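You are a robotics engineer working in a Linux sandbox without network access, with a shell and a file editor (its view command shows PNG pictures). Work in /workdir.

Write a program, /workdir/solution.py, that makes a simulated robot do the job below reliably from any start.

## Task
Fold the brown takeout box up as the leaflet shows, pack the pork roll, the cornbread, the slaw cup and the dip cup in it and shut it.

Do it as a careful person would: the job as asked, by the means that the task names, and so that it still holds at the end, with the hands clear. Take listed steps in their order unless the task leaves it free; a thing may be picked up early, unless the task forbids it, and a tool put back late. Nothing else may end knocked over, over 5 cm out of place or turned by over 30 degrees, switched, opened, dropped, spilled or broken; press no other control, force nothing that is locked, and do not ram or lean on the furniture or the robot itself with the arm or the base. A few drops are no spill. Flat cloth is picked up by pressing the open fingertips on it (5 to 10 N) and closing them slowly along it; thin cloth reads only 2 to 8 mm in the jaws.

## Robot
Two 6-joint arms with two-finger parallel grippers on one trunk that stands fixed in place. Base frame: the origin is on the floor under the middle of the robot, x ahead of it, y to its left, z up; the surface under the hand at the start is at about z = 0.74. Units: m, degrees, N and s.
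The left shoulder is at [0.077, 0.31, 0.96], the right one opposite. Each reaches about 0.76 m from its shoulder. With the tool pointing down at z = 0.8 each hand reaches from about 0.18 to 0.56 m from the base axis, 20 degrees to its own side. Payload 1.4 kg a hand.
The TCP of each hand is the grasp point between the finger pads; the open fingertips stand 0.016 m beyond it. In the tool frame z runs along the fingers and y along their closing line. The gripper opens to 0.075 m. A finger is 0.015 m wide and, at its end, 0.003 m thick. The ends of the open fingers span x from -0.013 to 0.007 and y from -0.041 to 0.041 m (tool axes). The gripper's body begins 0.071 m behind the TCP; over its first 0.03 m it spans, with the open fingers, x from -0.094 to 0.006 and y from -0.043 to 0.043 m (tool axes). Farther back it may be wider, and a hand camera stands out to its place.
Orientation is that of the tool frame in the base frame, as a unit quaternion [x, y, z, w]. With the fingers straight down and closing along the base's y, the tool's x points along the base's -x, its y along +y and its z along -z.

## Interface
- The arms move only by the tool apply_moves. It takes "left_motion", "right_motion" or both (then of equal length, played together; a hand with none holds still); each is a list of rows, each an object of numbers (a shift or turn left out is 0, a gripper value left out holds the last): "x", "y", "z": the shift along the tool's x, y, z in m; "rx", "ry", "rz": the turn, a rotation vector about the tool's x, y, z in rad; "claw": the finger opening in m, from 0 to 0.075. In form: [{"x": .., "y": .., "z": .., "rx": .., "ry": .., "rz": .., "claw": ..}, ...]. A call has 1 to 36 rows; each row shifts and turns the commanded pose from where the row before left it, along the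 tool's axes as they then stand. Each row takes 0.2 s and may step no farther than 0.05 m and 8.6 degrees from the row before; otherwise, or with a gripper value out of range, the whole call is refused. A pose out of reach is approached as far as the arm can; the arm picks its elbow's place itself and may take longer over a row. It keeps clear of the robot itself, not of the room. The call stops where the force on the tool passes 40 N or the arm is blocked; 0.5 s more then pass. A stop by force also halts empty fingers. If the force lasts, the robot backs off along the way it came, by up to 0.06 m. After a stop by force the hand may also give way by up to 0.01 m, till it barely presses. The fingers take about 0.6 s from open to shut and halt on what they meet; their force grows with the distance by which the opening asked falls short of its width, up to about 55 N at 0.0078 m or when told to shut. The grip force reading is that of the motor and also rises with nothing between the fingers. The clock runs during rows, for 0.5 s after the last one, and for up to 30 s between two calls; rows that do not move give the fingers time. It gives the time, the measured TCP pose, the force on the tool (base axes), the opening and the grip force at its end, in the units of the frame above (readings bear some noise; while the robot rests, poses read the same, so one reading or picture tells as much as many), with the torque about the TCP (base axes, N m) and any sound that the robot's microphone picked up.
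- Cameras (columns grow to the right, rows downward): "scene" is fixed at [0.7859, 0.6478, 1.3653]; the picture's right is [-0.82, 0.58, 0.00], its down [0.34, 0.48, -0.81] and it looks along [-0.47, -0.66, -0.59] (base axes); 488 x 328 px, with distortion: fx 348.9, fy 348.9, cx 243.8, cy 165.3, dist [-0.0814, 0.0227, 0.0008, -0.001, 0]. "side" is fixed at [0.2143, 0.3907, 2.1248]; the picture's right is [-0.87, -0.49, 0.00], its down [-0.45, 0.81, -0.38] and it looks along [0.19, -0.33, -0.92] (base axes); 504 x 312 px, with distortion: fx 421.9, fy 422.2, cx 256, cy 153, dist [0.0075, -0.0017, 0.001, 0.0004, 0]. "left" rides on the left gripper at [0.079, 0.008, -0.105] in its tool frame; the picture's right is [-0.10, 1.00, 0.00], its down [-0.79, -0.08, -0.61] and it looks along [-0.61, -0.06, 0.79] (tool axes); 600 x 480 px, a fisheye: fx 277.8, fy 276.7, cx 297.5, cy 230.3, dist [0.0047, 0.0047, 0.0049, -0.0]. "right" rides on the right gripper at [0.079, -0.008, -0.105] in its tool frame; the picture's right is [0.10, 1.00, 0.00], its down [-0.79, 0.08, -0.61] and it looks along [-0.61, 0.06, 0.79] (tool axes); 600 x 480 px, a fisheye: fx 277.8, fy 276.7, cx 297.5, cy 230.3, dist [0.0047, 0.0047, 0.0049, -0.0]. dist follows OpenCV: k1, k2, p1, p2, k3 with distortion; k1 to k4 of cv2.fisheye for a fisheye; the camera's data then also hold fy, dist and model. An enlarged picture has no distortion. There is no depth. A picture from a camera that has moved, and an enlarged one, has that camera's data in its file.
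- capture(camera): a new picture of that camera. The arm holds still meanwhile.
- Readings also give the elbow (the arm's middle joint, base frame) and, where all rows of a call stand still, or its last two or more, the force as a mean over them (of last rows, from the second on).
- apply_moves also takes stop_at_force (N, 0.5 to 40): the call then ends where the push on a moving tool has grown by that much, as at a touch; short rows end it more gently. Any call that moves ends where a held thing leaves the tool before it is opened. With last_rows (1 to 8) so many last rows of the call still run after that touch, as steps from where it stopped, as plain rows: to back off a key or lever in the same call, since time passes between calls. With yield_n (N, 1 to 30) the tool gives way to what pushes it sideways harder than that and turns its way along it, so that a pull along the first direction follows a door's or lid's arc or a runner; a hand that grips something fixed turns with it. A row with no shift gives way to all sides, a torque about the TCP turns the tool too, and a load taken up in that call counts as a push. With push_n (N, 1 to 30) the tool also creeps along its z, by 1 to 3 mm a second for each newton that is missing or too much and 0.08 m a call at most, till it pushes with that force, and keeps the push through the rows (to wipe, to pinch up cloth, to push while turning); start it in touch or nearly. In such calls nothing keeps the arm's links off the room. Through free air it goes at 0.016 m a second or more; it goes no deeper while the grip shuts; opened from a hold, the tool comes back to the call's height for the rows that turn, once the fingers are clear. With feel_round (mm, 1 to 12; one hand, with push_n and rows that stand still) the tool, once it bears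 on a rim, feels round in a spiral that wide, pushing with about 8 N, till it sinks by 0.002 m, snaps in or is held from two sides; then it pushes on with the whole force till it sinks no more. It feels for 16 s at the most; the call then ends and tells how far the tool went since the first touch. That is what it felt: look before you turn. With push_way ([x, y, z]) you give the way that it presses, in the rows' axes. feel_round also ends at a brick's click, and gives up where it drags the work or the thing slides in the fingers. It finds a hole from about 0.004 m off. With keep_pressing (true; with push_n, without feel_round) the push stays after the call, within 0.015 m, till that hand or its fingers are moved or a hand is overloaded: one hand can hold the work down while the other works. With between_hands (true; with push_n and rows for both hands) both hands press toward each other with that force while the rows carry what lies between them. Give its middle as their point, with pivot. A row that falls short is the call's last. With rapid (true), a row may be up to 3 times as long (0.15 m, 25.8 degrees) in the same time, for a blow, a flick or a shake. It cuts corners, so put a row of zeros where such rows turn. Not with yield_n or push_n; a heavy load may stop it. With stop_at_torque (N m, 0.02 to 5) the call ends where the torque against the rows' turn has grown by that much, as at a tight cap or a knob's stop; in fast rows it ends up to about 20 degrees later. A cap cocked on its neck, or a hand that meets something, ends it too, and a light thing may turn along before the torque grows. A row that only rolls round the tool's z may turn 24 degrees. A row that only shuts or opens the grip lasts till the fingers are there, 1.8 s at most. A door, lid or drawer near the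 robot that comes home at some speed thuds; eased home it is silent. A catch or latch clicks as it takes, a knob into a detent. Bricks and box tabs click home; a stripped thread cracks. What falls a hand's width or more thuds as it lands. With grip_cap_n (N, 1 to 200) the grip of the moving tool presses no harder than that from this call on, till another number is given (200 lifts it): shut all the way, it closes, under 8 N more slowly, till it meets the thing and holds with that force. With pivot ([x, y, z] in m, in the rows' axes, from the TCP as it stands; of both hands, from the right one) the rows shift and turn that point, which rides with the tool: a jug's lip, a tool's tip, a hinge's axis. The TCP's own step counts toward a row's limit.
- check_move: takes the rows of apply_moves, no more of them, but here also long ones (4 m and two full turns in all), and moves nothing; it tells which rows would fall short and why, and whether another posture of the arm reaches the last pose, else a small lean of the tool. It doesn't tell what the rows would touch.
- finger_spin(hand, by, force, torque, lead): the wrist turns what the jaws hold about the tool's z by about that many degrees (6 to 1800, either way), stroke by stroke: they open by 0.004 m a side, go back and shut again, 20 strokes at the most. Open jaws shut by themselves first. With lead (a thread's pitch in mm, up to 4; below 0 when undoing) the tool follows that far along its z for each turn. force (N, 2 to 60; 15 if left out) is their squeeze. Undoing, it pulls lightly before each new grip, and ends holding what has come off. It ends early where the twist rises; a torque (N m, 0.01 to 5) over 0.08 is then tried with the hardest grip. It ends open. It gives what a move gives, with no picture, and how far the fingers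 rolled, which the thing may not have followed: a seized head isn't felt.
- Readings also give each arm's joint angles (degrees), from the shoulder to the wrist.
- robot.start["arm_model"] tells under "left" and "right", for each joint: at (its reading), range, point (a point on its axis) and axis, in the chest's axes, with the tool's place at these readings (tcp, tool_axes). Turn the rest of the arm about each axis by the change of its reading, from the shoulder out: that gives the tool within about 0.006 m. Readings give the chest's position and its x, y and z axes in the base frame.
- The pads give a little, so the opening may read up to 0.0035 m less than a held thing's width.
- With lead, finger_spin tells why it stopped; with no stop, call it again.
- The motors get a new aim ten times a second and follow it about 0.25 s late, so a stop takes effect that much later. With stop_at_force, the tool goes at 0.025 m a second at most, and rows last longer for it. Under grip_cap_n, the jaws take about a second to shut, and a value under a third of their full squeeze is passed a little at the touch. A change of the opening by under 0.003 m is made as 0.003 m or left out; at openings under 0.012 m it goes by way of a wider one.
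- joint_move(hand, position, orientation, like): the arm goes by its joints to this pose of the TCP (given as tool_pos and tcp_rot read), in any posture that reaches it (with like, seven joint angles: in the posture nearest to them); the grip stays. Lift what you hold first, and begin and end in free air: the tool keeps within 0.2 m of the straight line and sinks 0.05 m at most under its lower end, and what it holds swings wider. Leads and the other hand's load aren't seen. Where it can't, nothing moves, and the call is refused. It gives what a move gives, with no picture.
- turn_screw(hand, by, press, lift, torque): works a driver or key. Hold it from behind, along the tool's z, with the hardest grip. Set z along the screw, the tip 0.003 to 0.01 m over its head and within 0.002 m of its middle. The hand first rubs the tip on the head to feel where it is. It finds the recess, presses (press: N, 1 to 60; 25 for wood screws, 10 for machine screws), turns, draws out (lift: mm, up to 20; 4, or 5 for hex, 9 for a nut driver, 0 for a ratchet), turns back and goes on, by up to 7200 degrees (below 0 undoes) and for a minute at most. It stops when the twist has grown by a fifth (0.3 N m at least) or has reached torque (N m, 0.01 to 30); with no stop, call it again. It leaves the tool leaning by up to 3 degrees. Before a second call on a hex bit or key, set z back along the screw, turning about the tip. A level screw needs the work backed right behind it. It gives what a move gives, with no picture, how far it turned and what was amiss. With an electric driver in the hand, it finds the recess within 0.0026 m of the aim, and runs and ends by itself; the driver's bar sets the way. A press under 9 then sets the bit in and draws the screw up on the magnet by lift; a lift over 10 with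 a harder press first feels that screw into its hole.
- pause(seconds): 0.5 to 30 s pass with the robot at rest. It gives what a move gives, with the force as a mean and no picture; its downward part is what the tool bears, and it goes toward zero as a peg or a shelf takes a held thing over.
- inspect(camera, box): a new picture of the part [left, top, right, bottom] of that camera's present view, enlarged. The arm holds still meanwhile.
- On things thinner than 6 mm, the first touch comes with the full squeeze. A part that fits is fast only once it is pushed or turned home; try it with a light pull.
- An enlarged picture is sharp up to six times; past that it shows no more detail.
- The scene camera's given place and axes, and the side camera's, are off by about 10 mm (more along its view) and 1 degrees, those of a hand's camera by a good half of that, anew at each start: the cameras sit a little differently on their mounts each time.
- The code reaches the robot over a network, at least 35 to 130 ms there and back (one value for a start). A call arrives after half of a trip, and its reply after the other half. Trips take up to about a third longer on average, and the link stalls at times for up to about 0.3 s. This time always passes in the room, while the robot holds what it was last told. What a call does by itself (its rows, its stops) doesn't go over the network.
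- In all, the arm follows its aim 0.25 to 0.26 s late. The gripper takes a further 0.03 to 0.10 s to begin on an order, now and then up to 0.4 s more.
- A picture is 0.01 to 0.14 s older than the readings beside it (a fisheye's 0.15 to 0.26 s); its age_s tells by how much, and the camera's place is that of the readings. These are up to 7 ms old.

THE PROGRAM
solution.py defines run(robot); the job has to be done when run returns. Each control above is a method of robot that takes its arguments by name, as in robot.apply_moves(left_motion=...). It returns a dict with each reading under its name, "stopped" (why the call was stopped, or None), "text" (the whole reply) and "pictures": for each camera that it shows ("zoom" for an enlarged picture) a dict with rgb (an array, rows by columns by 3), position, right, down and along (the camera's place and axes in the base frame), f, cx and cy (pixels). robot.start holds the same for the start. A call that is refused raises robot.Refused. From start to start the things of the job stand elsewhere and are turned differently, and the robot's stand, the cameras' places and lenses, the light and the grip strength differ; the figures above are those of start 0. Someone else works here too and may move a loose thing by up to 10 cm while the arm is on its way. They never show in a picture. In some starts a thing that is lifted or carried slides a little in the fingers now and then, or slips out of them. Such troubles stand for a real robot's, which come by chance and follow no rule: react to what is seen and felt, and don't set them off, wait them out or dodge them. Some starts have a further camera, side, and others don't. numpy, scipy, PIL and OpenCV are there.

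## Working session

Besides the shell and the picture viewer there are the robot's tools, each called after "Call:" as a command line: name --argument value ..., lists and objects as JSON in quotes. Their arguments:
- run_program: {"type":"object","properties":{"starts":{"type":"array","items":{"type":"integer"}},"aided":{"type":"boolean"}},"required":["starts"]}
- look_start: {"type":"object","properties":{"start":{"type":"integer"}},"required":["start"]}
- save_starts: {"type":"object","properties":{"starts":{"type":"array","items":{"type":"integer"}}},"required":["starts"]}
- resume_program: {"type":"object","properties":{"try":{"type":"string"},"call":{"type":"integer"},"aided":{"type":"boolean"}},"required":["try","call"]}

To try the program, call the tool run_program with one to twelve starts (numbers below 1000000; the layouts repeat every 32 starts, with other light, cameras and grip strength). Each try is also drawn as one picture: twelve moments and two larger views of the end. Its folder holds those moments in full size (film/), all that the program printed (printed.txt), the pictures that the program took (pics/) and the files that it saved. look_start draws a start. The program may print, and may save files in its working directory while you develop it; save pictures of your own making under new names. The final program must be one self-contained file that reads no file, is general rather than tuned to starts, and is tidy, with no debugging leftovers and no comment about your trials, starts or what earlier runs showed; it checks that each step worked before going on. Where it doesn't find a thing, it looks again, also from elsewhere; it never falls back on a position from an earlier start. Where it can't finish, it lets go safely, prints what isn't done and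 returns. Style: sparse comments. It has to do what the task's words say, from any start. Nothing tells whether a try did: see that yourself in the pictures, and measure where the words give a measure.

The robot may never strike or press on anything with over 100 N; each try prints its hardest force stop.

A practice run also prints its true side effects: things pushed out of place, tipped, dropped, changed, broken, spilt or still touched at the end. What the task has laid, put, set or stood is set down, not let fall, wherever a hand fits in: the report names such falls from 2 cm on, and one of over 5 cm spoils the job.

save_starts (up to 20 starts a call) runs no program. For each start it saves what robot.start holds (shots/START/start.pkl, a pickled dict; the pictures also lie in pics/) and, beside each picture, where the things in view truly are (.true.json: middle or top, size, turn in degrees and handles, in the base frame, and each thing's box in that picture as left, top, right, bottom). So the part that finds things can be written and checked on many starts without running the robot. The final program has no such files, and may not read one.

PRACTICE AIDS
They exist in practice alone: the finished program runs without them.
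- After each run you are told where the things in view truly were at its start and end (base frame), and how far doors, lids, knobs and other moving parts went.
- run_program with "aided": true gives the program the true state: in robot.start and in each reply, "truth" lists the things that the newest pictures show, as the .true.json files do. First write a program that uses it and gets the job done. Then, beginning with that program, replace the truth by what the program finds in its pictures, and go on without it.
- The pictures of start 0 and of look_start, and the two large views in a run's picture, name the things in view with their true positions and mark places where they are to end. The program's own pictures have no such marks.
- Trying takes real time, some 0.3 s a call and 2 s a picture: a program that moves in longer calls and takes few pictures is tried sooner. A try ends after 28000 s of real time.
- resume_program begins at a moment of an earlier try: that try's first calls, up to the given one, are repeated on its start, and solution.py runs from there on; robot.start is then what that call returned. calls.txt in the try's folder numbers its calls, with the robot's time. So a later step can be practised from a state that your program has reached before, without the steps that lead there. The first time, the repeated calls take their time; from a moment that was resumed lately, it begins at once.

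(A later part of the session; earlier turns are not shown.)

```bash
cd /workdir; cmp solution.py final_101.py && echo same; wc -l solution.py; ls; ls tries 2>/dev/null | tail -15
```

```text
same
2754 solution.py
blank.png
build.py
dbg
dev
ed.py
f26.err
f4.err
final_101.py
fmap.py
fmap26.txt
fmap4.txt
found.pkl
geo.py
last.sh
lay.py
lay2.py
layouts.pkl
ld.py
lg.sh
lint.py
lock
log.txt
m.png
m2.png
mk.sh
mk097
mock.py
mock1.txt
mock_a.txt
mock_b.txt
mock_src.py
mont.py
nip3.py
nipstat.py
nipstat2.py
nt.py
obs.pkl
old
ov.py
p1.py
p2.py
p3.py
p4.py
pics
res.sh
runs
settle.txt
shots
smap.py
solution.py
src
src_091
src_092
src_095
src_096
src_097
src_098
src_100
src_101
src_bak1
src_bak2
start0
t.py
t1.py
t2.py
t20.py
t21.py
t3.py
t30.py
t31.py
t32.py
t33.py
t34.py
t35.py
t36.py
t37.py
t38.py
t4.py
t5.py
t_cmd.py
t_dip.py
t_ear.py
t_emap.py
t_fit.py
t_food.py
t_front.py
t_gl.py
t_grip.py
t_lab.py
t_lay.py
t_look.py
t_nips.py
t_ov.py
t_pk.py
t_pk2.py
t_pk3.py
t_scan.py
t_tint.py
t_top.py
t_vis.py
t_way.py
tools
tp.py
tv.py
x_full.txt
x_mix.txt
x_nip.txt
x_nip2.txt
x_nip3.txt
x_nip4.txt
x_roll.txt
```

```bash
cd /workdir; ls runs | tail -5; ls -d runs/*101*/* | head -20; grep -n "def find_food" -A75 src/c_see.py | head -150; ls src
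```

```text
101_start205
101_start206
101_start207
101_start208
101_start209
runs/101_start200/calls.txt
runs/101_start200/film
runs/101_start200/film.png
runs/101_start200/pics
runs/101_start200/printed.txt
runs/101_start200/solution.py
runs/101_start201/calls.txt
runs/101_start201/film
runs/101_start201/film.png
runs/101_start201/pics
runs/101_start201/printed.txt
runs/101_start201/solution.py
runs/101_start202/calls.txt
runs/101_start202/film
runs/101_start202/film.png
runs/101_start202/pics
runs/101_start202/printed.txt
runs/101_start202/solution.py
runs/101_start203/calls.txt
runs/101_start203/film
287:def find_food(name, shots, near, spread, screens, floor=TABLE):
288-    """The food, if it is seen within the spread round that place."""
289-    kind = Food(name, 0, 0, 0)
290-    steps = np.arange(-spread - 0.05, spread + 0.05, 0.004)
291-    P = np.float32(np.stack(np.meshgrid(near[0] + steps, near[1] + steps, floor + kind.size[2] - 0.003), -1)[:, :, 0])
292-    values = np.float32([shot.read(kind.tint, P) for shot in shots])
293-    tint = np.nansum(values, 0) / np.float32(np.isfinite(values).sum(0) + 0.5)
294-    spots = cv2.GaussianBlur(tint, (0, 0), 1.7 if kind.long else 3) - cv2.GaussianBlur(tint, (0, 0), 8)
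295-    spots *= np.abs(P - near)[..., :2].max(-1) < spread
296-    peaks = np.nonzero((spots >= cv2.dilate(spots, np.ones((11, 11)))) & (spots > max(0.08, 0.5 * spots.max())))
297-    turn, best = 0 if kind.round else kind.turns()[1] / 2, (0.45, None)
298-    for place in [near, *P[peaks][np.argsort(-spots[peaks])[:4]]]:
299-        food = Food(name, *place[:2], 0, floor)
300-        locate(food, shots, (0.012, 0.012, turn), (0.008,), 500, screens)
301-        fit, seen = locate(food, shots, (0.006, 0.006, turn / 3), (0.007, 0.005), 300, screens)
302-        food.fit = fit, seen  #D
303-        if fit > best[0] and seen > 25:
304-            best = fit, food
305-    if best[1]:
306-        locate(best[1], shots, (0.003, 0.003, turn / 10), (0.003, 0.002, 0.0015), 300, screens)
307-    return best[1]
308-
309-
310-def find_table(shots, box):
311-    """The table's edges are the straight steps from dark to light round the blank."""
312-    def steps(azimuths, reach):
313-        out, along = hor(azimuths)[:, None, None], hor(azimuths + 90)[:, None, None]
314-        P = np.float32(box.c + out * reach[..., None, None] + along * np.arange(-0.6, 0.61, 0.04)[:, None])
315-        total = 0
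316-        for shot, dark in zip(shots, darks):
317-            below = np.float32(((shot.eye - P) * out).sum(-1) > 0)[..., None] * np.float32(UP * 0.02)
318-            light = shot.read('light', P - below)
319-            total = total + np.nansum(np.clip((light[:, 2:] - light[:, :-2]) / 0.3, -1, 1) * (light[:, :-2] < dark + 0.6), -1)
320-        return total.max(1), np.take_along_axis(reach + 0 * azimuths[:, None], total.argmax(1)[:, None] + 1, 1)[:, 0]
321-
322-    P, N, _ = box.contour(box.c + 100 * UP)
323-    darks = [np.nanmedian(np.r_[shot.read('light', P + N * 0.015), 5.4]) for shot in shots]
324-    yaws = box.yaw - 44 + np.arange(0, 360, 2.0)
325-    strength, reach = (a.reshape(4, -1) for a in steps(yaws, np.arange(0.06, 0.8, 0.012)[None]))
326-    k = np.argmax(strength.sum(0))
327-    turns, seen = yaws[k] + np.arange(-2, 2.1, 0.25), strength[:, k] > 8
328-    fine = np.array([steps(turns + 90 * side, reach[side, k] + np.arange(-0.03, 0.031, 0.003)[None]) for side in range(4)])
329-    i = np.argmax(seen @ fine[:, 0])
330-    table = Table(turns[i] if seen.any() else box.yaw, np.where(seen, fine[:, 1, i], -np.inf))
331-    table.reaches += table.outs @ box.c
332-    log('   table', strength[:, k].round(), table.yaw, table.reaches * 1000)  #D
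333-    return table
334-
335-
336-def fit_box(box, shots, turned, spread, loose):
337-    """Fits the box's pose and hinges to the pictures; tells whether they agree with it."""
338-    trial, shots = box.bent({}), [copy.copy(shot) for shot in shots]
339-    if spread:
340-        locate(trial, shots, (spread, spread, 250 * spread), (0.025, 0.015, 0.008) if spread > 0.05 else (0.012, 0.008), int(30000 * spread))
341-        refine(trial, shots, (0.012, 0.006), skip=turned)
342-
343-    def fit(skip=()):
344-        refine(trial, shots, (0.008, 0.004, 0.002), hinges={name: 4 for name in (*loose, *turned) if trial.angles[name]}, skip=skip)
345-
346-    for k, name in enumerate(turned):
347-        fit(turned[k:])
348-        trial.angles[name] = scan(trial, name, shots, [n for n in turned[k + 1:] if name in lineage(n)])[1]
349-    fit()
350-    share, seen = outline_share(trial, shots)
351-    log('   fit %.2f' % share, seen)  #D
352-    if share < 0.7 or seen < 60:
353-        return False
354-    box.set(*trial.pose)
355-    box.angles.update(trial.angles)
356-    return True
a_core.py
b_model.py
c_see.py
d_arm.py
e_plan.py
f_cell.py
g_hands.py
h_job.py
```

```bash
cd /workdir; grep -n "find_food\|def pack\|def survey\|def in_box\|def packed" src/*.py
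```

```text
src/c_see.py:287:def find_food(name, shots, near, spread, screens, floor=TABLE):
src/f_cell.py:148:    def survey(self):
src/f_cell.py:162:        self.find_foods(Food.KINDS, self.box.w(0, -0.36, 0), 0.36)
src/f_cell.py:170:        found = find_food(name, [shot.without(others) for shot in shots], near, spread, self.box.slabs(), floor)
src/f_cell.py:175:    def find_foods(self, names, near, spread):
src/g_hands.py:393:                self.find_foods([name], food.c, 0.14)
src/h_job.py:175:    def pack(self):
src/h_job.py:178:                self.find_foods([name], self.box.c, 0.3)
src/h_job.py:234:                self.find_foods([name], food.c, 0.16)
```

```bash
cd /workdir; sed -n 140,215p src/f_cell.py; sed -n 170,300p src/h_job.py; sed -n 370,470p src/g_hands.py
```

```text
                tips = {arm: self.fingertips(arm, pictures[arm]) for arm in self.arms}
                note('views', views={a.name: views[a] for a in views}, tips={a.name: tips[a] for a in tips}, box=self.box.pose)  #D
                misfit = calibrate(self.arms, self.box, views, tips, self.lenses)
                log('   misfit %.2f' % misfit, [len(v) for v in views.values()], self.box.pose * [1000, 1000, 1], *[a.cal / CAL_SIGMA for a in self.arms])  #D
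                if misfit < 2 and all(len(views[arm]) >= 6 and tips[arm] for arm in self.arms):
                    return
        raise Failed('the hands\' cameras have seen too little of the blank')

    def survey(self):
        """Brings the cameras and the arms into one frame and finds all things in it."""
        self.find_things()
        self.calibrate()
        self.watch()
        for name in self.fixed:
            shot = self.shot(name, ROUGH, self.around(0.04))
            count = refine(self.box, [shot], REACHES, ZERO)[0]
            log('   fixed', name, count, (shot.eye - self.fixed[name][0]) * 1000, np.degrees(logm(shot.R @ self.fixed[name][1].T)))  #D
            self.fixed[name] = (shot.eye, shot.R) if count > 50 else None
        self.fixed = {name: pose for name, pose in self.fixed.items() if pose}
        shots = [self.shot(name) for name in [*self.fixed, *SIDE]]
        locate(self.leaflet, shots, (0.03, 0.03, 5), (0.02, 0.012, 0.008), 1000)
        table = find_table(shots[:len(self.fixed)] or shots, self.box)
        self.find_foods(Food.KINDS, self.box.w(0, -0.36, 0), 0.36)
        table.bear(np.concatenate([self.box.w(PANELS['base'][3]), [self.leaflet.c]] + [food.balls()[0] for food in self.foods.values()]))
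        self.table = table

    def spot(self, name, shots, near, spread, floor=TABLE):
        """Looks for one food in the pictures."""
        others = [slab for food in [*self.foods.values(), *self.contents(self.box)] if food.name != name for slab in food.slabs()]
        others += self.leaflet.slabs() + (self.box.shape() if name == 'pork roll' and floor == TABLE else [])
        found = find_food(name, [shot.without(others) for shot in shots], near, spread, self.box.slabs(), floor)
        note('food', name=name, shots=shots, near=near, spread=spread, others=others, floor=floor, found=found, box=self.box, leaflet=self.leaflet)  #D
        found = judge_food(self, name, found, near, spread, floor)  #D
        return found

    def find_foods(self, names, near, spread):
        """Finds the foods on the table round that place, else further off."""
        names = sorted(names, key=lambda name: name == 'pork roll')
        for shift, wider in ((ZERO, 0), (vec(0, 0.15, 0), 0.1), (vec(0.1, -0.15, 0), 0.2), (vec(-0.1, 0, 0), 0.3)):
            self.watch(target=near + shift)
            shots = self.shots(near + hor(np.arange(0, 360, 45)) * (spread + wider))
            for name in list(names):
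                self.foods.pop(name, None)
                found = self.spot(name, shots, near, spread + wider)
                if found:
                    self.foods[name] = found
                    names.remove(name)
            if not names:
                return
        raise Failed(f'the {names[0]} is not to be seen')

    def look(self, turned=(), spread=0.0, hands=None):
        """Fits the box to new pictures: its pose within the spread, and the hinges that may have turned far."""
        if not hands:
            self.watch()
        shots = [shot.without(self.things()) for shot in self.shots(self.around(spread + 0.02), hands)]
        note('look', shots=shots, box=self.box, turned=turned, spread=spread, things=self.things(), still=bool(hands))  #D
        seen = any(fit_box(self.box, shots, turned, within, () if hands else WALLS + ('front', 'inner', 'back', 'lid') + TUCKS) for within in (spread, 0.13))
        seen = judge(self, seen)  #D
        if not seen:
            raise Failed('the box is not to be made out')

    def glance(self, arm):
        """Checks from close by that the box is where it was, and takes up the arm's small error."""
        shot = self.shot(arm.name).without(self.things())
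        note('glance', shots=[shot], box=self.box, things=self.things(), arm=arm.name, tip=arm.pos)  #D
        tip, box = (arm.pos - shot.eye) @ shot.R, self.box.bent({})
        count = refine(box, [shot], (0.008, 0.004, 0.002), ZERO, {name: 2 for name in NAMES if box.angles[name]})[0]
        share, seen = outline_share(box, [shot])
        log('   glance', arm.name, count, '%.2f' % share, seen, (shot.eye + shot.R @ tip - arm.pos) * 1000)  #D
        if seen > 40 and share < 0.3:
            shots = [self.shot(name, zoom=self.around(0.02)).without(self.things()) for name in self.fixed]
            if outline_share(self.box, shots)[0] < 0.6:
                raise Failed('the box has moved')
        if count > 30:
            arm.shift = arm.shift + capped(shot.eye + shot.R @ tip - arm.pos, 0.005)
        now = ease(self.foods[name])
        log('  ease', name, '%.2f' % now)  #D
        if now < GOOD and not self.shelve(name, [[]], now - 0.1, easiest) and now < 0.2:
            self.shelve(name, [[]], now)

    def pack(self):
        for name in [name for name in Food.KINDS if name not in self.packed]:
            if name not in self.foods:
                self.find_foods([name], self.box.c, 0.3)
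            self.bring_near(name)
            arm = self.carry(name, self.places(name))
            self.tries['pack'] = 1
            self.find_packed(name, [arm])

    def find_packed(self, name, hands=None):
        """Looks for the food in the box; tells whether it is there."""
        near = self.foods[name].c if hands else self.box.c
        found = self.spot(name, self.shots(self.box.w(PANELS['base'][3]), hands), near, 0.1, TABLE + CARD)
        if found and (np.abs(self.box.b(found.c)[:2]) < 0.075).all():
            self.packed[name] = *self.box.b(found.c)[:2], found.yaw - self.box.yaw
            del self.foods[name]
            log('   packed', name, vec(*self.packed[name]) * [1000, 1000, 1])  #D
        elif hands:
            raise Failed(f'the {name} is not to be seen in the box')
        return name in self.packed

    def do(self, step):
        self.arrange(step)
        if step in BACK_EARS and 'inner' in self.left() and (self.tries[step] >= 3 or self.merit(step, self.box) < 0.2):
            print(f'There is no room for the {step} yet; it is turned in once the front stands.')
            self.stages[0].remove(step)
            return self.stages[2].append(step)
        self.tries[step] += 1
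        if self.flat(step, self.box):
            self.lift(step, self.least[step])
        self.least[step] = min(14, self.least[step] + 5)
        {'top': self.lock_front, 'pack': self.pack, 'back': self.lift_lid, 'shut': self.shut}.get(step, lambda: self.fold(step))()

    def free_hands(self):
        """Takes the load off both hands and draws them back from whatever they touch."""
        arms = sorted(self.arms, key=lambda a: -a.pos[2])
        for arm in arms:
            arm.bias, arm.burden = np.zeros(6), ZERO
            arm.resync()
        for arm in arms:
            if arm.pos[2] < TABLE + 0.06 or room(arm, arm.q, self.box, self.things(), (), arm.width) < 0.025:
                try:
                    withdraw(arm, None if arm.width < 0.0015 else min(WIDE, arm.width + 0.02) if self.packed else WIDE, 4)
                except (Failed, self.robot.Refused):
                    continue

    def recover(self, step):
        """Finds out how the box and the foods stand after some trouble."""
        self.free_hands()
        if step in CHAIN:
            self.see_front(0.04)
        else:
            self.look(lineage(step)[::-1] if step in EARS else {'shut': ['back', 'lid'], 'pack': []}.get(step, [step]), 0.04)
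        shots = self.foods and self.shots(np.concatenate([food.c + hor(vec(0, 90, 180, 270)) * 0.1 for food in self.foods.values()]))
        for name, food in list(self.foods.items()):
            found = self.spot(name, shots, food.c, 0.015)
            if found:
                self.foods[name] = found if norm(found.c - food.c) > 0.008 else food
            elif not (self.locked and self.find_packed(name)):
                self.find_foods([name], food.c, 0.16)

    def attempt(self, step):
        self.focus = vec(0, 0.2 if step in LID_STEPS else 0, 0.02)
        if self.tries[step] >= 2:
            self.shunned[step].append(self.box.pose)
        action = self.do
        while self.troubles < TROUBLES and (self.tries[step] < TRIES or action != self.do):
            try:
                return action(step)
            except (Failed, self.robot.Refused, ValueError, IndexError) as reason:
                print(f'Trouble at the step "{step}": {reason}')
                isinstance(reason, Failed) or log(traceback.format_exc())  #D
                self.troubles += 1
                action = self.recover
        raise Failed(f'the step "{step}" does not succeed')

    def work(self):
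        while self.stages:
            step = next((step for step in self.stages[0] if not self.done(step)), None)
            if step:
                checkpoint(self, step)  #D
                self.attempt(step)
            else:
                del self.stages[0]


def run(robot):
    job = Job(robot)
    try:
        job.survey()
        job.work()
    except Exception as reason:
        print(f'Stopped: {reason}. Not done: {", ".join(job.left())}.')
        job.free_hands()
            arm.settle()
            self.box.set(*(touches[-1].box.c + arm.pos - touches[-1].P)[:2], touches[-1].box.yaw)
            log('   left', (arm.pos - touches[-1].P) * 1000, tstr())  #D
        arm.path([Point(*arm.goal, claw=0.027, rows=3)], grip_cap_n=200)
        arm.bias, arm.goal = np.zeros(6), (arm.pos, arm.goal[1])
        withdraw(arm)

    def hover(self, name, goals):
        """Brings the open hand over the food as its camera shows it; tells how to carry it from there."""
        for _ in range(4):
            food = self.foods[name]
            merit, arm, how = plan_carry(self.arms, food, goals, self.box, self.things([name]))
            if not arm:
                break
            tip, R, goal, turn = how
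            log(' carry %.2f' % merit, name, arm.name, tip * 1000, R[:, 2], goal.pose * [1000, 1000, 1], '%.0f' % turn)  #D
            self.clear_for(arm, [(at.w(tip) + UP * z, at.R @ R, ZERO) for at in stations(food, goal, turn)[::2] for z in (0, HIGH)])
            self.travel(arm, food.w(tip) + UP * 0.065, food.R @ R, food.wide)
            arm.go(food.w(tip) + UP * 0.045)
            arm.settle(2)
            low = arm.camera(arm.q)[0][2] < TABLE + food.size[2] + 0.08
            found = self.spot(name, self.shots(food.c + hor(vec(0, 90, 180, 270)) * 0.1, [arm]) if low else [self.shot(arm.name)], food.c, 0.03)
            if not found:
                self.find_foods([name], food.c, 0.14)
                continue
            period = food.turns()[1]
            change = 0 if food.round else (found.yaw - food.yaw + period / 2) % period - period / 2
            self.foods[name] = Food(name, *found.c[:2], food.yaw + change)
            log('   seen', (found.c - food.c) * 1000, '%.1f' % change)  #D
            if norm(found.c - food.c) < 0.008 and abs(change) < 8:
                return arm, tip, R, goal, turn - change
        raise Failed(f'the hands can\'t get at the {name}')

    def take(self, arm, food, tip, R):
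        """Lowers the open fingers round the food and shuts them till they sit snugly."""
        squeeze, snug, weight = HOLDS[food.name]
        arm.go(food.w(tip) + UP * 0.03, food.R @ R)
        arm.go(food.w(tip), step=0.015)
        arm.settle(2)
        arm.check()
        for k in range(3):
            arm.path([Point(food.w(tip) + UP * 0.002 * k, food.R @ R, claw=0, rows=4)], grip_cap_n=squeeze + 0.6 * k)
            log('   shut', arm.width * 1000, arm.squeeze, (arm.pos - food.w(tip)) * 1000, fstr(food.name))  #D
            if arm.width < snug:
                break
        arm.burden = UP * weight

    def set_down(self, arm, food, tip, R):
        """Lowers the held food onto that place and leaves it there."""
        end = food.w(tip)
        arm.go(end + UP * 0.006, food.R @ R, step=0.02)
        arm.settle(1)
        arm.go(end - UP * 0.003, step=0.005)
        log('   down', arm.width * 1000, (arm.pos - end) * 1000, fstr(food.name))  #D
        arm.burden = ZERO
        arm.path([Point(end, food.R @ R, claw=min(food.wide, max(food.loose, arm.width + 0.009)), rows=4)], grip_cap_n=200)
        arm.go(end + UP * HIGH, step=0.02)

    def carry(self, name, goals):
        """Takes the food to one of the goals; tells where it was set down."""
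        arm, tip, R, goal, turn = self.hover(name, goals)
        food = self.foods[name]
        stops, goal = stations(food, goal, turn), Food(name, *goal.c[:2], food.yaw + turn, goal.floor)
        way = [Point(at.w(tip) + UP * z, at.R @ R) for at, z in zip(stops, heights(arm, stops, tip, R, self.box, self.things([name])))]
        self.take(arm, food, tip, R)
        width = arm.width
        try:
            for leg, step in ([Point(food.w(tip) + UP * LOW, food.R @ R)], 0.006), (way, 0.015):
                if not max(0.6 * food.size[1], width - 0.005) < arm.width < food.size[1] + 0.012:
                    raise Failed(f'the {name} is not firmly in the hand')
                arm.path(leg, slips=0, step=step)
                log('   leg', arm.width * 1000, arm.squeeze, (arm.pos - arm.goal[0]) * 1000, fstr(name))  #D
            arm.settle(2)
            if arm.width < width - 0.008:
                raise Failed(f'the {name} has slipped from the hand')
            if goal.floor > TABLE:
                self.glance(arm)
        except Failed:
            arm.take_stock()
            if arm.width > 0.6 * food.size[1]:
                arm.path(way[np.argmin([apart(arm.goal, point) for point in way])::-1], step=0.015)
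                self.set_down(arm, food, tip, R)
            self.foods[name] = stops[np.argmin([apart(arm.goal, point) for point in way])]
            raise
        self.set_down(arm, goal, tip, R)
        self.foods[name] = goal
        return arm
```

```bash
cd /workdir; for s in 203 204 205 208 209; do echo == $s; cut -c1-200 runs/101_start$s/printed.txt | tail -25; done; for s in 200 201 202 203 204 205 206 207 208 209; do wc -l runs/101_start$s/calls.txt; done
```

```text
== 203
Stopped: the cornbread is not to be seen. Not done: near, far, far front ear, near front ear, far back ear, near back ear, inner, top, pack, far wing, near wing, flap, back, shut.
== 204
Trouble at the step "shut": the box has moved
Trouble at the step "shut": the box has moved
Trouble at the step "shut": the box has moved
Trouble at the step "shut": the box has moved
Trouble at the step "shut": the box has moved
Stopped: the step "shut" does not succeed. Not done: shut.
== 205
Trouble at the step "pack": the slaw cup is not to be seen in the box
Trouble at the step "pack": the slaw cup is not to be seen in the box
Trouble at the step "pack": the slaw cup is not to be seen in the box
Trouble at the step "pack": the slaw cup is not to be seen in the box
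Trouble at the step "pack": the slaw cup is not to be seen in the box
Trouble at the step "pack": the slaw cup is not to be seen in the box
Trouble at the step "pack": the slaw cup is not to be seen in the box
Trouble at the step "pack": the slaw cup is not to be seen in the box
Trouble at the step "pack": the slaw cup is not to be seen in the box
Trouble at the step "pack": the slaw cup is not to be seen in the box
Trouble at the step "pack": the slaw cup is not to be seen in the box
Trouble at the step "pack": the slaw cup is not to be seen in the box
Trouble at the step "pack": the slaw cup is not to be seen in the box
Trouble at the step "pack": the slaw cup is not to be seen in the box
Trouble at the step "pack": the slaw cup is not to be seen in the box
Trouble at the step "pack": the slaw cup is not to be seen in the box
Stopped: the step "pack" does not succeed. Not done: pack, far wing, near wing, flap, back, shut.
== 208
Trouble at the step "inner": the left arm was held up (stopped in row 2 (left hand): the force on the tool passed its limit at 40 N (the readings are from after the stop); the commanded pose is now th
Trouble at the step "pack": the left arm was held up (stopped in row 18 (left hand): the held thing left the tool; the commanded pose is now the measured one)
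Trouble at the step "pack": the pork roll is not firmly in the hand
Trouble at the step "pack": the hands can't get at the cornbread
Trouble at the step "pack": the cornbread is not firmly in the hand
Trouble at the step "pack": the hands can't get at the cornbread
Trouble at the step "pack": the hands can't get at the cornbread
Trouble at the step "pack": the hands can't get at the cornbread
Trouble at the step "pack": the hands can't get at the cornbread
Stopped: the step "pack" does not succeed. Not done: pack, far wing, near wing, flap, back, shut.
== 209
Trouble at the step "back": something is in the way of the left hand
Trouble at the step "back": something is in the way of the left hand
Trouble at the step "shut": the left arm was held up (out of reach)
1229 runs/101_start200/calls.txt
1213 runs/101_start201/calls.txt
1181 runs/101_start202/calls.txt
88 runs/101_start203/calls.txt
1366 runs/101_start204/calls.txt
1666 runs/101_start205/calls.txt
1204 runs/101_start206/calls.txt
1109 runs/101_start207/calls.txt
878 runs/101_start208/calls.txt
1564 runs/101_start209/calls.txt
```

View /workdir/runs/101_start203/film.png

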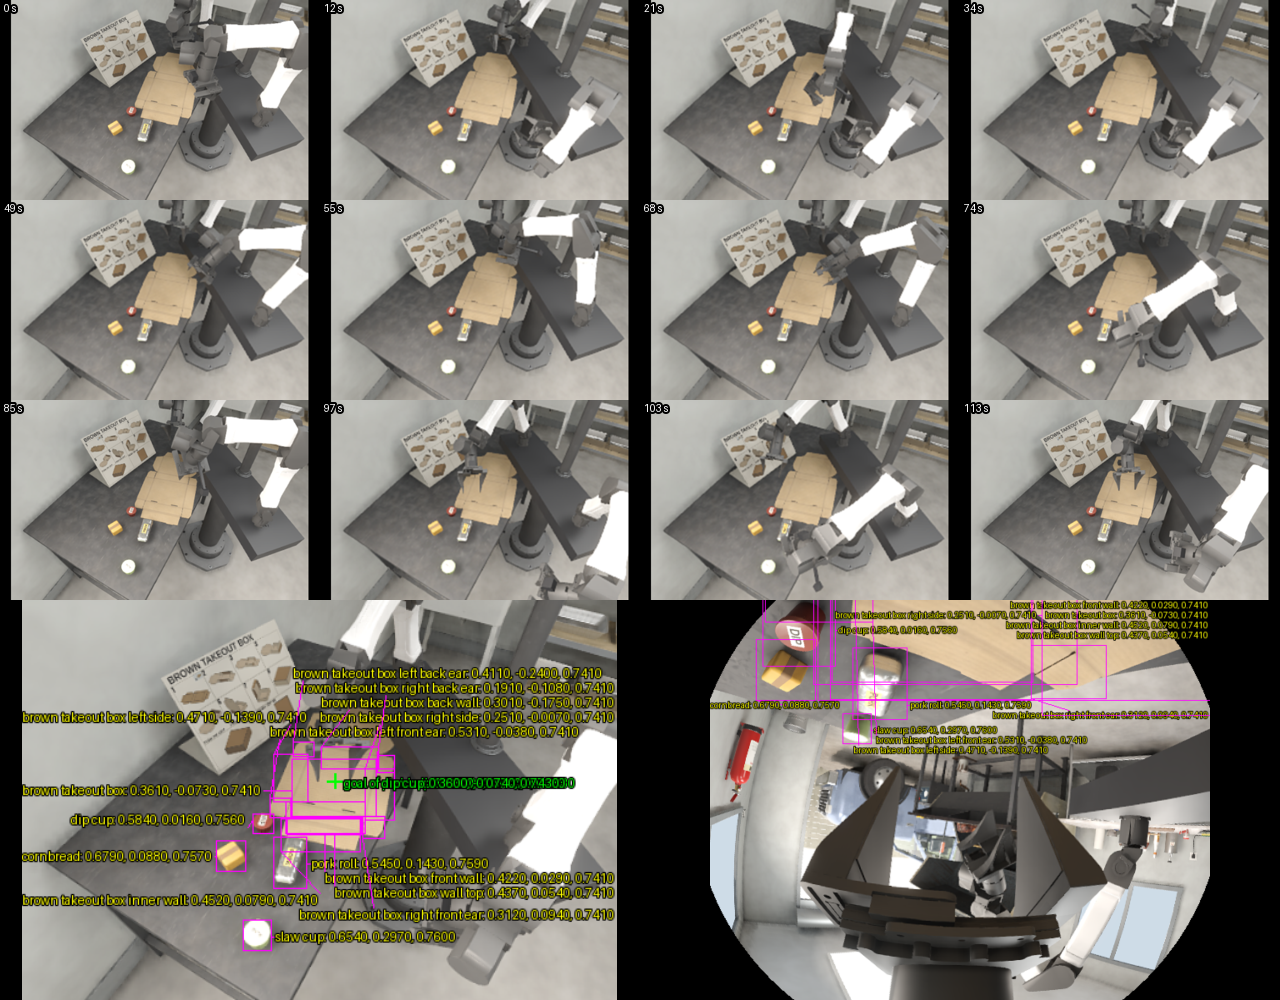

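View /workdir/runs/101_start205/film.png

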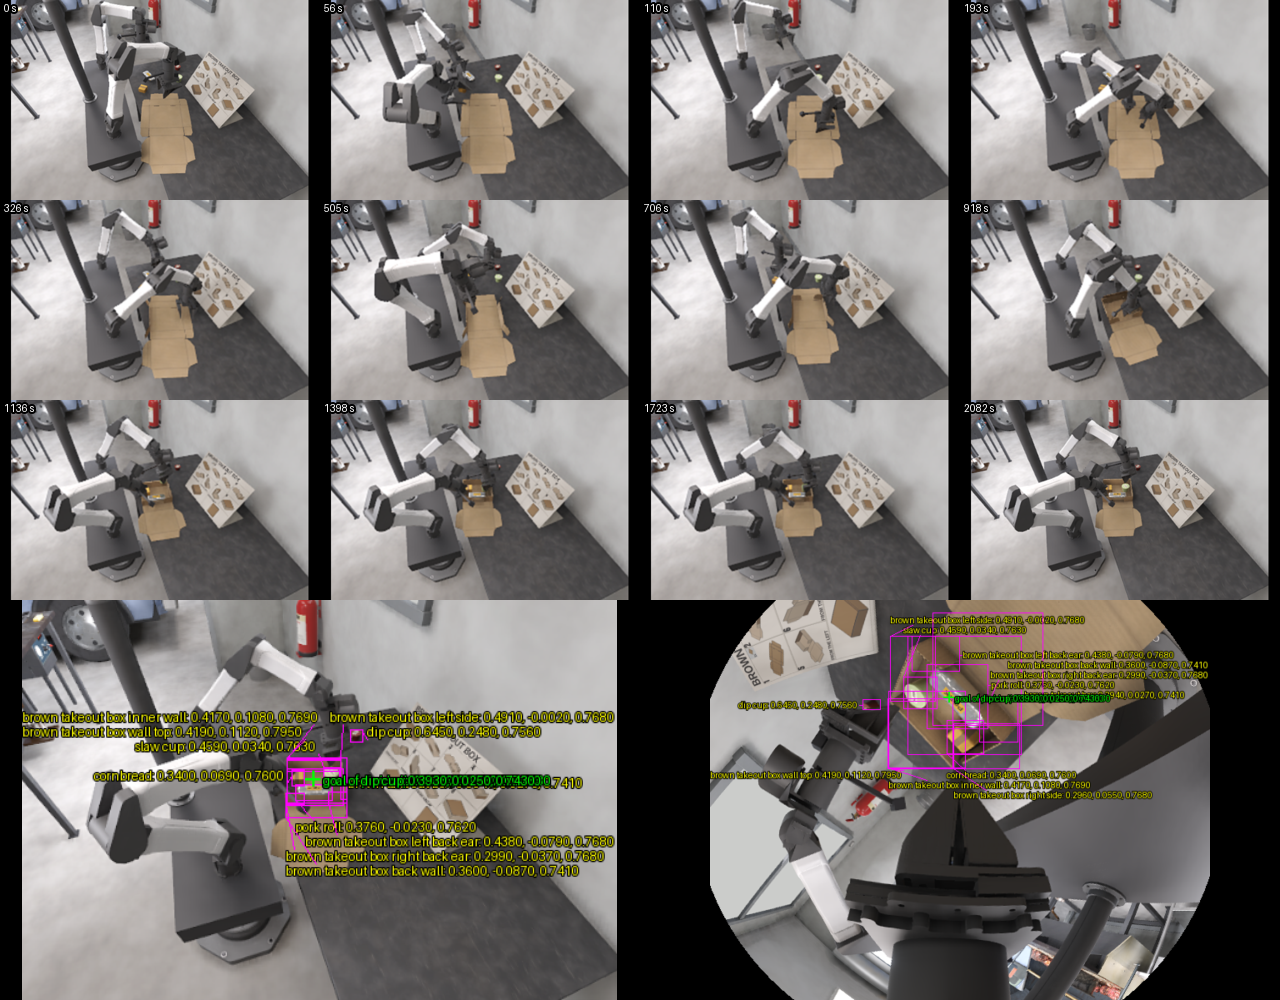

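```bash
cd /workdir; sed -n 1,286p src/c_see.py
```

```text
def project(lens, Q):
    x, y, z, d = Q[..., 0], Q[..., 1], Q[..., 2], lens.get('dist')
    if lens.get('model') == 'fisheye':
        r = np.hypot(x, y)
        angle = np.arctan2(r, z)
        a2 = angle * angle
        scale = angle * (1 + a2 * (d[0] + a2 * (d[1] + a2 * (d[2] + a2 * d[3])))) / np.maximum(r, 1e-9)
        u, v = x * scale, y * scale
    else:
        z = np.maximum(z, 1e-4)
        u, v = x / z, y / z
        if d is not None:
            r2 = np.minimum(u * u + v * v, 2)
            k = 1 + r2 * (d[0] + r2 * (d[1] + r2 * d[4]))
            u, v = u * k + 2 * d[2] * u * v + d[3] * (r2 + 2 * u * u), v * k + d[2] * (r2 + 2 * v * v) + 2 * d[3] * u * v
    return np.stack([lens['cx'] + lens['f'] * u, lens['cy'] + lens.get('fy', lens['f']) * v], -1)


def sights(lens, uv):
    """Near enough, the lines of sight of these pixels in the camera's axes."""
    xy = (uv - [lens['cx'], lens['cy']]) / lens['f']
    r = norm(xy)[..., None] + 1e-9
    if lens.get('model') == 'fisheye':
        angle = r / (1 + lens['dist'][0] * r * r)
        return np.concatenate([xy * np.sin(angle) / r, np.cos(angle)], -1)
    return unit(np.concatenate([xy, 1 + lens.get('dist', [0])[0] * r * r], -1))


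def told_pose(picture):
    U, _, V = np.linalg.svd(np.array([picture['right'], picture['down'], picture['along']], float).T)
    return np.array(picture['position'], float), U @ V


def sample(image, uv):
    flat = np.float32(uv).reshape(-1, 2)
    rows = np.resize(flat, (len(flat) // 1024 + 1, 1024, 2))
    values = cv2.remap(image, rows, None, cv2.INTER_LINEAR, borderValue=(np.nan,) * 4)
    return values.reshape(-1, *image.shape[2:])[:len(flat)].reshape(uv.shape[:-1] + image.shape[2:])


def ramp(x, low, high):
    return np.clip((x - low) / (high - low), 0, 1)


def pierce(eye, rays, slab):
    """How far along each ray the slab is met; infinite where it isn't."""
    middle, R, half = slab
    start, way = (eye - middle) @ R, rays @ R + 1e-9
    near, far = (-start / way - np.abs(half / way)).max(-1), (-start / way + np.abs(half / way)).min(-1)
    return np.where((far > near) & (near > 0), near, np.inf)


def balance(picture):
    """Gains that make grey things grey."""
    rgb = cv2.blur(np.float32(picture['rgb']), (5, 5))[::5, ::5].reshape(-1, 3)
    cast = np.log(rgb[(rgb.min(1) > 25) & (rgb.max(1) < 240)])
    cast -= cast.mean(1, keepdims=True)
    usual = np.median(cast, 0)
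    for _ in range(3):
        usual = np.median(cast[norm(cast - usual) < 0.1], 0)
    return np.float32(np.exp(-usual))


class Shot:
    """A picture with its camera's place, how unsure that is, and what the robot hides in it."""

    def __init__(self, picture, pose, doubt, gains, balls, slabs):
        self.lens, (self.eye, self.R), self.doubt = picture, pose, np.repeat(doubt, 3)
        self.rgb = cv2.GaussianBlur(np.float32(picture['rgb']), (0, 0), 0.8) * gains
        height, width = self.rgb.shape[:2]
        grid = np.stack(np.meshgrid(np.arange(2, width + 3, 6), np.arange(2, height + 3, 6)), -1)
        self.rays = np.float32(sights(picture, grid) @ self.R.T)
        offsets = np.float32(balls[0] - self.eye)
        spread = (balls[1] + 0.001 + 0.012 * norm(offsets)) / norm(offsets)
        hidden = (self.rays @ unit(offsets).T > np.sqrt(np.maximum(1 - spread ** 2, 0)) + (spread > 0.7)).any(-1)
        if picture.get('model') == 'fisheye':
            hidden |= norm(grid - [picture['cx'], picture['cy']]) > 1.05 * picture['f']
        self.hidden, self.maps = hidden | self.covered(slabs), {}
        self.args = picture.get('call'), pose, doubt, gains, balls  #D

    def covered(self, slabs):
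        return np.any([np.isfinite(pierce(self.eye, self.rays, slab)) for slab in slabs], 0)

    def without(self, slabs=()):
        """A copy in which these slabs count as hidden, too."""
        shot = copy.copy(self)
        shot.hidden, shot.maps = self.hidden | self.covered(slabs), {}
        return shot

    def uv(self, P):
        return project(self.lens, (P - self.eye.astype(P.dtype)) @ self.R.astype(P.dtype))

    def read(self, tint, P):
        """The value of one of the TINTS, or the greatest of several, at these points; not a number where they aren't seen."""
        if isinstance(tint, tuple):
            return np.max([self.read(one, P) for one in tint], 0)
        if tint not in self.maps:
            veil = self.hidden.repeat(6, 0).repeat(6, 1)[:self.rgb.shape[0], :self.rgb.shape[1]]
            self.maps[tint] = np.float32(np.where(veil, np.nan, TINTS[tint](*cv2.split(self.rgb))))
        return sample(self.maps[tint], self.uv(P))


def card(r, g, b):
    return ramp((r - b) / (r + g + b + 30), 0.04, 0.09)


TINTS = {
    'card': card,
    'warmth': lambda r, g, b: (r - b) / 40,
    'paper': lambda r, g, b: ramp(b / np.percentile(g[::8, ::8], 25).clip(45, 95), 1.15, 1.7) * (1 - card(r, g, b)),
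    'light': lambda r, g, b: np.log(r + g + b + 30),
    'red': lambda r, g, b: ramp((r - 2 * g + b) / (r + g + b + 30), 0.025, 0.065),
    'yellow': lambda r, g, b: ramp((g - b) / (r + g + b + 30), 0.1, 0.135) * (r > g),
    'label': lambda r, g, b: ramp((2 * g - r - b) / (r + g + b + 30), 0.03, 0.055) * (r > g - 20),
    'green': lambda r, g, b: np.maximum(ramp(np.minimum(g - b, 3 * (g - r)) / (r + g + b + 30), 0.02, 0.07), 0.6 * ramp(np.minimum(g, g + b - r + 40), 225, 240)),
}
SHARP = {'card': 'warmth'}


def locate(thing, shots, spread, gaps, count=2000, screens=()):
    """Moves the thing to where its marks fit the pictures best, within the spread; tells how well they fit and how many are seen."""
    poses = thing.pose + RANDOM.uniform(-1, 1, (count, 3)) * spread
    poses[0], spread = thing.pose, vec(*spread) * 2.5 / count ** (1 / 3)
    for gap in gaps:
        score, seen = 0, 1e-9
        turns, places = np.float32(rz(-poses[:, 2])), np.float32(poses * [1, 1, 0] + UP * thing.floor)[:, None]
        for shot in shots:
            for tint, P, weight in thing.marks(shot.eye, gap):
                for slab in screens:
                    P = P[pierce(shot.eye, P - shot.eye, slab) > 1]
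                values = shot.read(tint, np.float32(thing.b(P)) @ turns + places)
                score, seen = score + weight * np.nansum(2 * values - 1, 1), seen + abs(weight) * np.isfinite(values).sum(1)
        best = np.argsort(-score)[:30]
        thing.set(*poses[best[0]])
        poses = poses[best[(RANDOM.uniform(size=400) ** 2 * 30).astype(int)]] + RANDOM.normal(size=(400, 3)) * spread
        poses[0], spread = thing.pose, spread / 2
    return score[best[0]] / seen[best[0]], seen[best[0]]


def find_edges(shot, tint, P, N, reach):
    """How far out from each point the tint falls off, and the size of a pixel there."""
    pixel = 0.001 / norm(shot.uv(P + N * 0.001) - shot.uv(P)).clip(0.05)
    half = int(np.clip(reach / np.median(pixel) / 0.7, 3, 22))
    step = np.maximum(reach / half, 0.5 * pixel)
    marks = np.arange(-half - 2, half + 3)
    profile = shot.read(SHARP.get(tint, tint), P[:, None] + N[:, None] * (step[:, None] * marks)[..., None])
    fall = np.nan_to_num(profile[:, :-4] + profile[:, 1:-3] - profile[:, 3:-1] - profile[:, 4:]) / 2
    k, rows = np.argmax(fall * (1 - 0.3 * np.abs(marks[2:-2]) / half), 1), np.arange(len(P))
    a, b, c = (fall[rows, np.clip(k + i, 0, 2 * half)] for i in (-1, 0, 1))
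    offset = (k - half + np.clip(0.5 * (a - c) / np.minimum(a - 2 * b + c, -1e-6), -0.5, 0.5)) * step
    beyond = shot.read(tint, P + N * (offset + 3 * step)[:, None])
    return np.where((b > 0.2) & (k > 0) & (k < 2 * half) & (beyond < 0.6), offset, np.nan), pixel


def carried(names):
    """Which panels turn with one of these hinges."""
    return CARRIES[:, [NAMES.index(name) for name in names]].any(1)


def refine(thing, shots, reaches, free=(0.03, 0.03, 8), hinges=None, skip=()):
    """Fits the thing's pose, the named hinges and the cameras' places to the outlines; tells how many points agree in each picture."""
    hinges = hinges or {}
    own = 3 + len(hinges)
    sigma = np.concatenate([free, list(hinges.values())] + [shot.doubt for shot in shots]) + 1e-7
    done = np.zeros(len(sigma))
    for reach in reaches:
        rows, offsets, pixels, counts = [], [], [], []
        for k, shot in enumerate(shots):
            P, N, owner = thing.contour(shot.eye)
            offset, pixel = find_edges(shot, thing.tint, P, N, reach + 0.5 * shot.doubt[0])
            P, N, owner, pixel, offset = (a[np.isfinite(offset) & ~carried(skip)[owner]] for a in (P, N, owner, pixel, offset))
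            J = np.zeros((len(P), len(sigma)))
            J[:, :2], J[:, 2] = N[:, :2], np.radians(np.cross(P - thing.c, N)[:, 2])
            for i, name in enumerate(hinges):
                O, M = thing.hinge(name)
                J[:, 3 + i] = -np.radians(np.cross(P - O, N) @ M[:, 1]) * CARRIES[owner, NAMES.index(name)]
            J[:, own + 6 * k:own + 6 * k + 6] = -np.c_[N, np.cross(P - shot.eye, N)]
            rows.append(J * sigma)
            offsets.append(offset)
            pixels.append(pixel)
            counts.append(np.full(len(P), k))
        J, offset, pixel = (np.concatenate(a) for a in (rows, offsets, pixels))
        noise, error = np.hypot(0.6 * pixel, 0.0005), offset
        for share in (1, 0.5, 0.25, 0.15, 0.15):
            scale = np.maximum(reach * share, noise)
            weight = 1 / (1 + (error / scale / 1.5) ** 2) ** 2 / scale ** 2
            x = np.linalg.solve(J.T @ (J * weight[:, None]) + np.eye(len(sigma)), J.T @ (weight * offset) - done)
            error = offset - J @ x
        done, x = done + x, x * sigma
        thing.set(*(thing.pose + x[:3]))
        for name, turn in zip(hinges, x[3:]):
            thing.angles[name] += turn
        for shot, change in zip(shots, x[own:].reshape(-1, 6)):
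            shot.eye, shot.R = shot.eye + change[:3], expm(change[3:]) @ shot.R
    return np.bincount(np.concatenate(counts)[np.abs(error) < 2 * noise], minlength=len(shots))


def outline_share(box, shots):
    """The share of the box's visible and lit outline at which the pictures show an edge, and how many points that is of."""
    found = seen = 0
    for shot in shots:
        P, N, _ = box.contour(shot.eye)
        offset, pixel = find_edges(shot, 'card', P, N, 0.005)
        shown = (shot.read('light', P - N * 0.006) > np.log(130)) & np.isfinite(shot.read('card', P + N * 0.006))
        found, seen = found + (shown & (np.abs(offset) < np.maximum(0.002, pixel))).sum(), seen + shown.sum()
    return found / max(seen, 1), seen


def evidence(box, name, picked, shots):
    """How well the picked edges, which that hinge carries, show in the pictures."""
    total, (O, M) = 0.0, box.hinge(name)
    for shot in shots:
        P, N, hidden, backed = box.edges(shot.eye, picked)
        inside, outside = (shot.read('card', P + N * gap) for gap in (-0.002, 0.002))
        light = shot.read('light', P[:, None] + N[:, None] * np.arange(-0.002, 0.0021, 0.001)[:, None])
        step = ramp(np.abs(light[:, 2:] - light[:, :-2]).max(1), 0.04, 0.2)
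        value = np.where(backed, inside - 1 + (0.7 * step - 0.3) * ~CREASED[picked], inside - outside - 0.5)
        total += np.nansum(value * ~hidden * ramp(norm(np.cross(P - O, M[:, 1])), 0.005, 0.035))
    return total


def scan(box, name, shots, unknown):
    """Score and angle of the hinge's best fit, leaning a little toward the expected one; the whole outline decides between peaks."""
    def whole(box):
        if unknown:
            return scan(box, unknown[0], shots, [])[0]
        outlines = [(shot, *box.contour(shot.eye)[:2]) for shot in shots]
        return sum(np.nansum(shot.read('card', P - N * 0.004) - shot.read('card', P + N * 0.004) - 0.7) for shot, P, N in outlines)

    picked = (carried([name]) & ~carried(unknown))[OWNER]
    angles = np.arange(-50 if name in EARS else 0, {'inner': 177, 'front': 95, 'back': 95}.get(name, 131), 1.0 if name in ('back', 'lid') else 2.0)
    scores = np.array([evidence(box.bent({name: angle}), name, picked, shots) for angle in angles])
    scan.last = angles, scores  #D
    scores += 1.5 * np.exp(-((angles - box.angles[name]) / 10) ** 2)
    peaks = [k for k in np.argsort(-scores) if scores[k] >= scores[max(0, k - 4):k + 5].max()][:3] + [0]
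    return max((scores[k] + whole(box.bent({name: angles[k]})), angles[k]) for k in peaks)


def find_fingertip(picture, gains, guess, up):
    """The pixel of a dark finger's apex, if it stands before card."""
    k, r, up = 4, 20, unit(up)
    side = vec(-up[1], up[0])
    a, b = np.meshgrid(*[np.arange(-r * k, r * k + 1) / k] * 2)
    uv = guess + a[..., None] * side - b[..., None] * up
    rgb = sample(np.float32(picture['rgb']), uv) * gains
    red, brown = rgb[..., 0], card(*cv2.split(cv2.GaussianBlur(rgb, (0, 0), 0.8 * k)))
    low, high = np.percentile(red, (2, 60))
    count, labels, stats, _ = cv2.connectedComponentsWithStats(np.uint8(red < (low + high) / 2))
    if not high > low + 50 or count < 2:
        return None
    largest = 1 + np.argmax(stats[1:, 4])
    finger, top = labels == largest, stats[largest, 1]
    x = np.nonzero(finger[top:top + 3 * k])[1].mean()
    if not (5 * k < top < (2 * r - 10) * k and 7 * k < x < (2 * r - 7) * k and finger[-1].any() and finger[top + 8 * k].sum() < 19 * k):
        return None
    window = np.s_[top - 4 * k:top + 8 * k, int(x) - 7 * k:int(x) + 7 * k]
    around = cv2.dilate(np.uint8(finger), np.ones((4 * k + 1, 4 * k + 1)))[window] == 0
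    return guess + (x / k - r) * side - (top / k - r) * up if brown[window][around].min() > 0.5 else None


def find_blank(shots):
    """The flat blank, with the cameras' places fitted to it; None if it isn't seen."""
    rough = Box(0.45, 0, 0)
    locate(rough, shots, (0.3, 0.5, 180), (0.04, 0.035, 0.025), 9000)
    tries = []
    for box in (rough, Box(*rough.w(0, 0.15, 0)[:2], rough.yaw + 180)):
        copies = [copy.copy(shot) for shot in shots]
        locate(box, copies, (0.06, 0.06, 10), (0.025, 0.02, 0.015), 600)
        tries.append((refine(box, copies, (0.04, 0.025, 0.015, 0.008, 0.004, 0.002)).sum(), box, copies))
    (worse, *_), (count, box, copies) = sorted(tries, key=lambda t: t[0])
    shots[:] = copies
    log('   blank', count, worse)  #D
    return box if count > 100 and count > 1.2 * worse else None


def find_leaflet(shots):
    for _ in range(3):
        leaflet = Leaflet(0.6, 0, 0)
        fit, seen = locate(leaflet, shots, (0.4, 0.7, 180), (0.04, 0.03, 0.02, 0.012, 0.008), 15000)
        if fit > 0.45 and seen > 40:
            return leaflet
    return None
```

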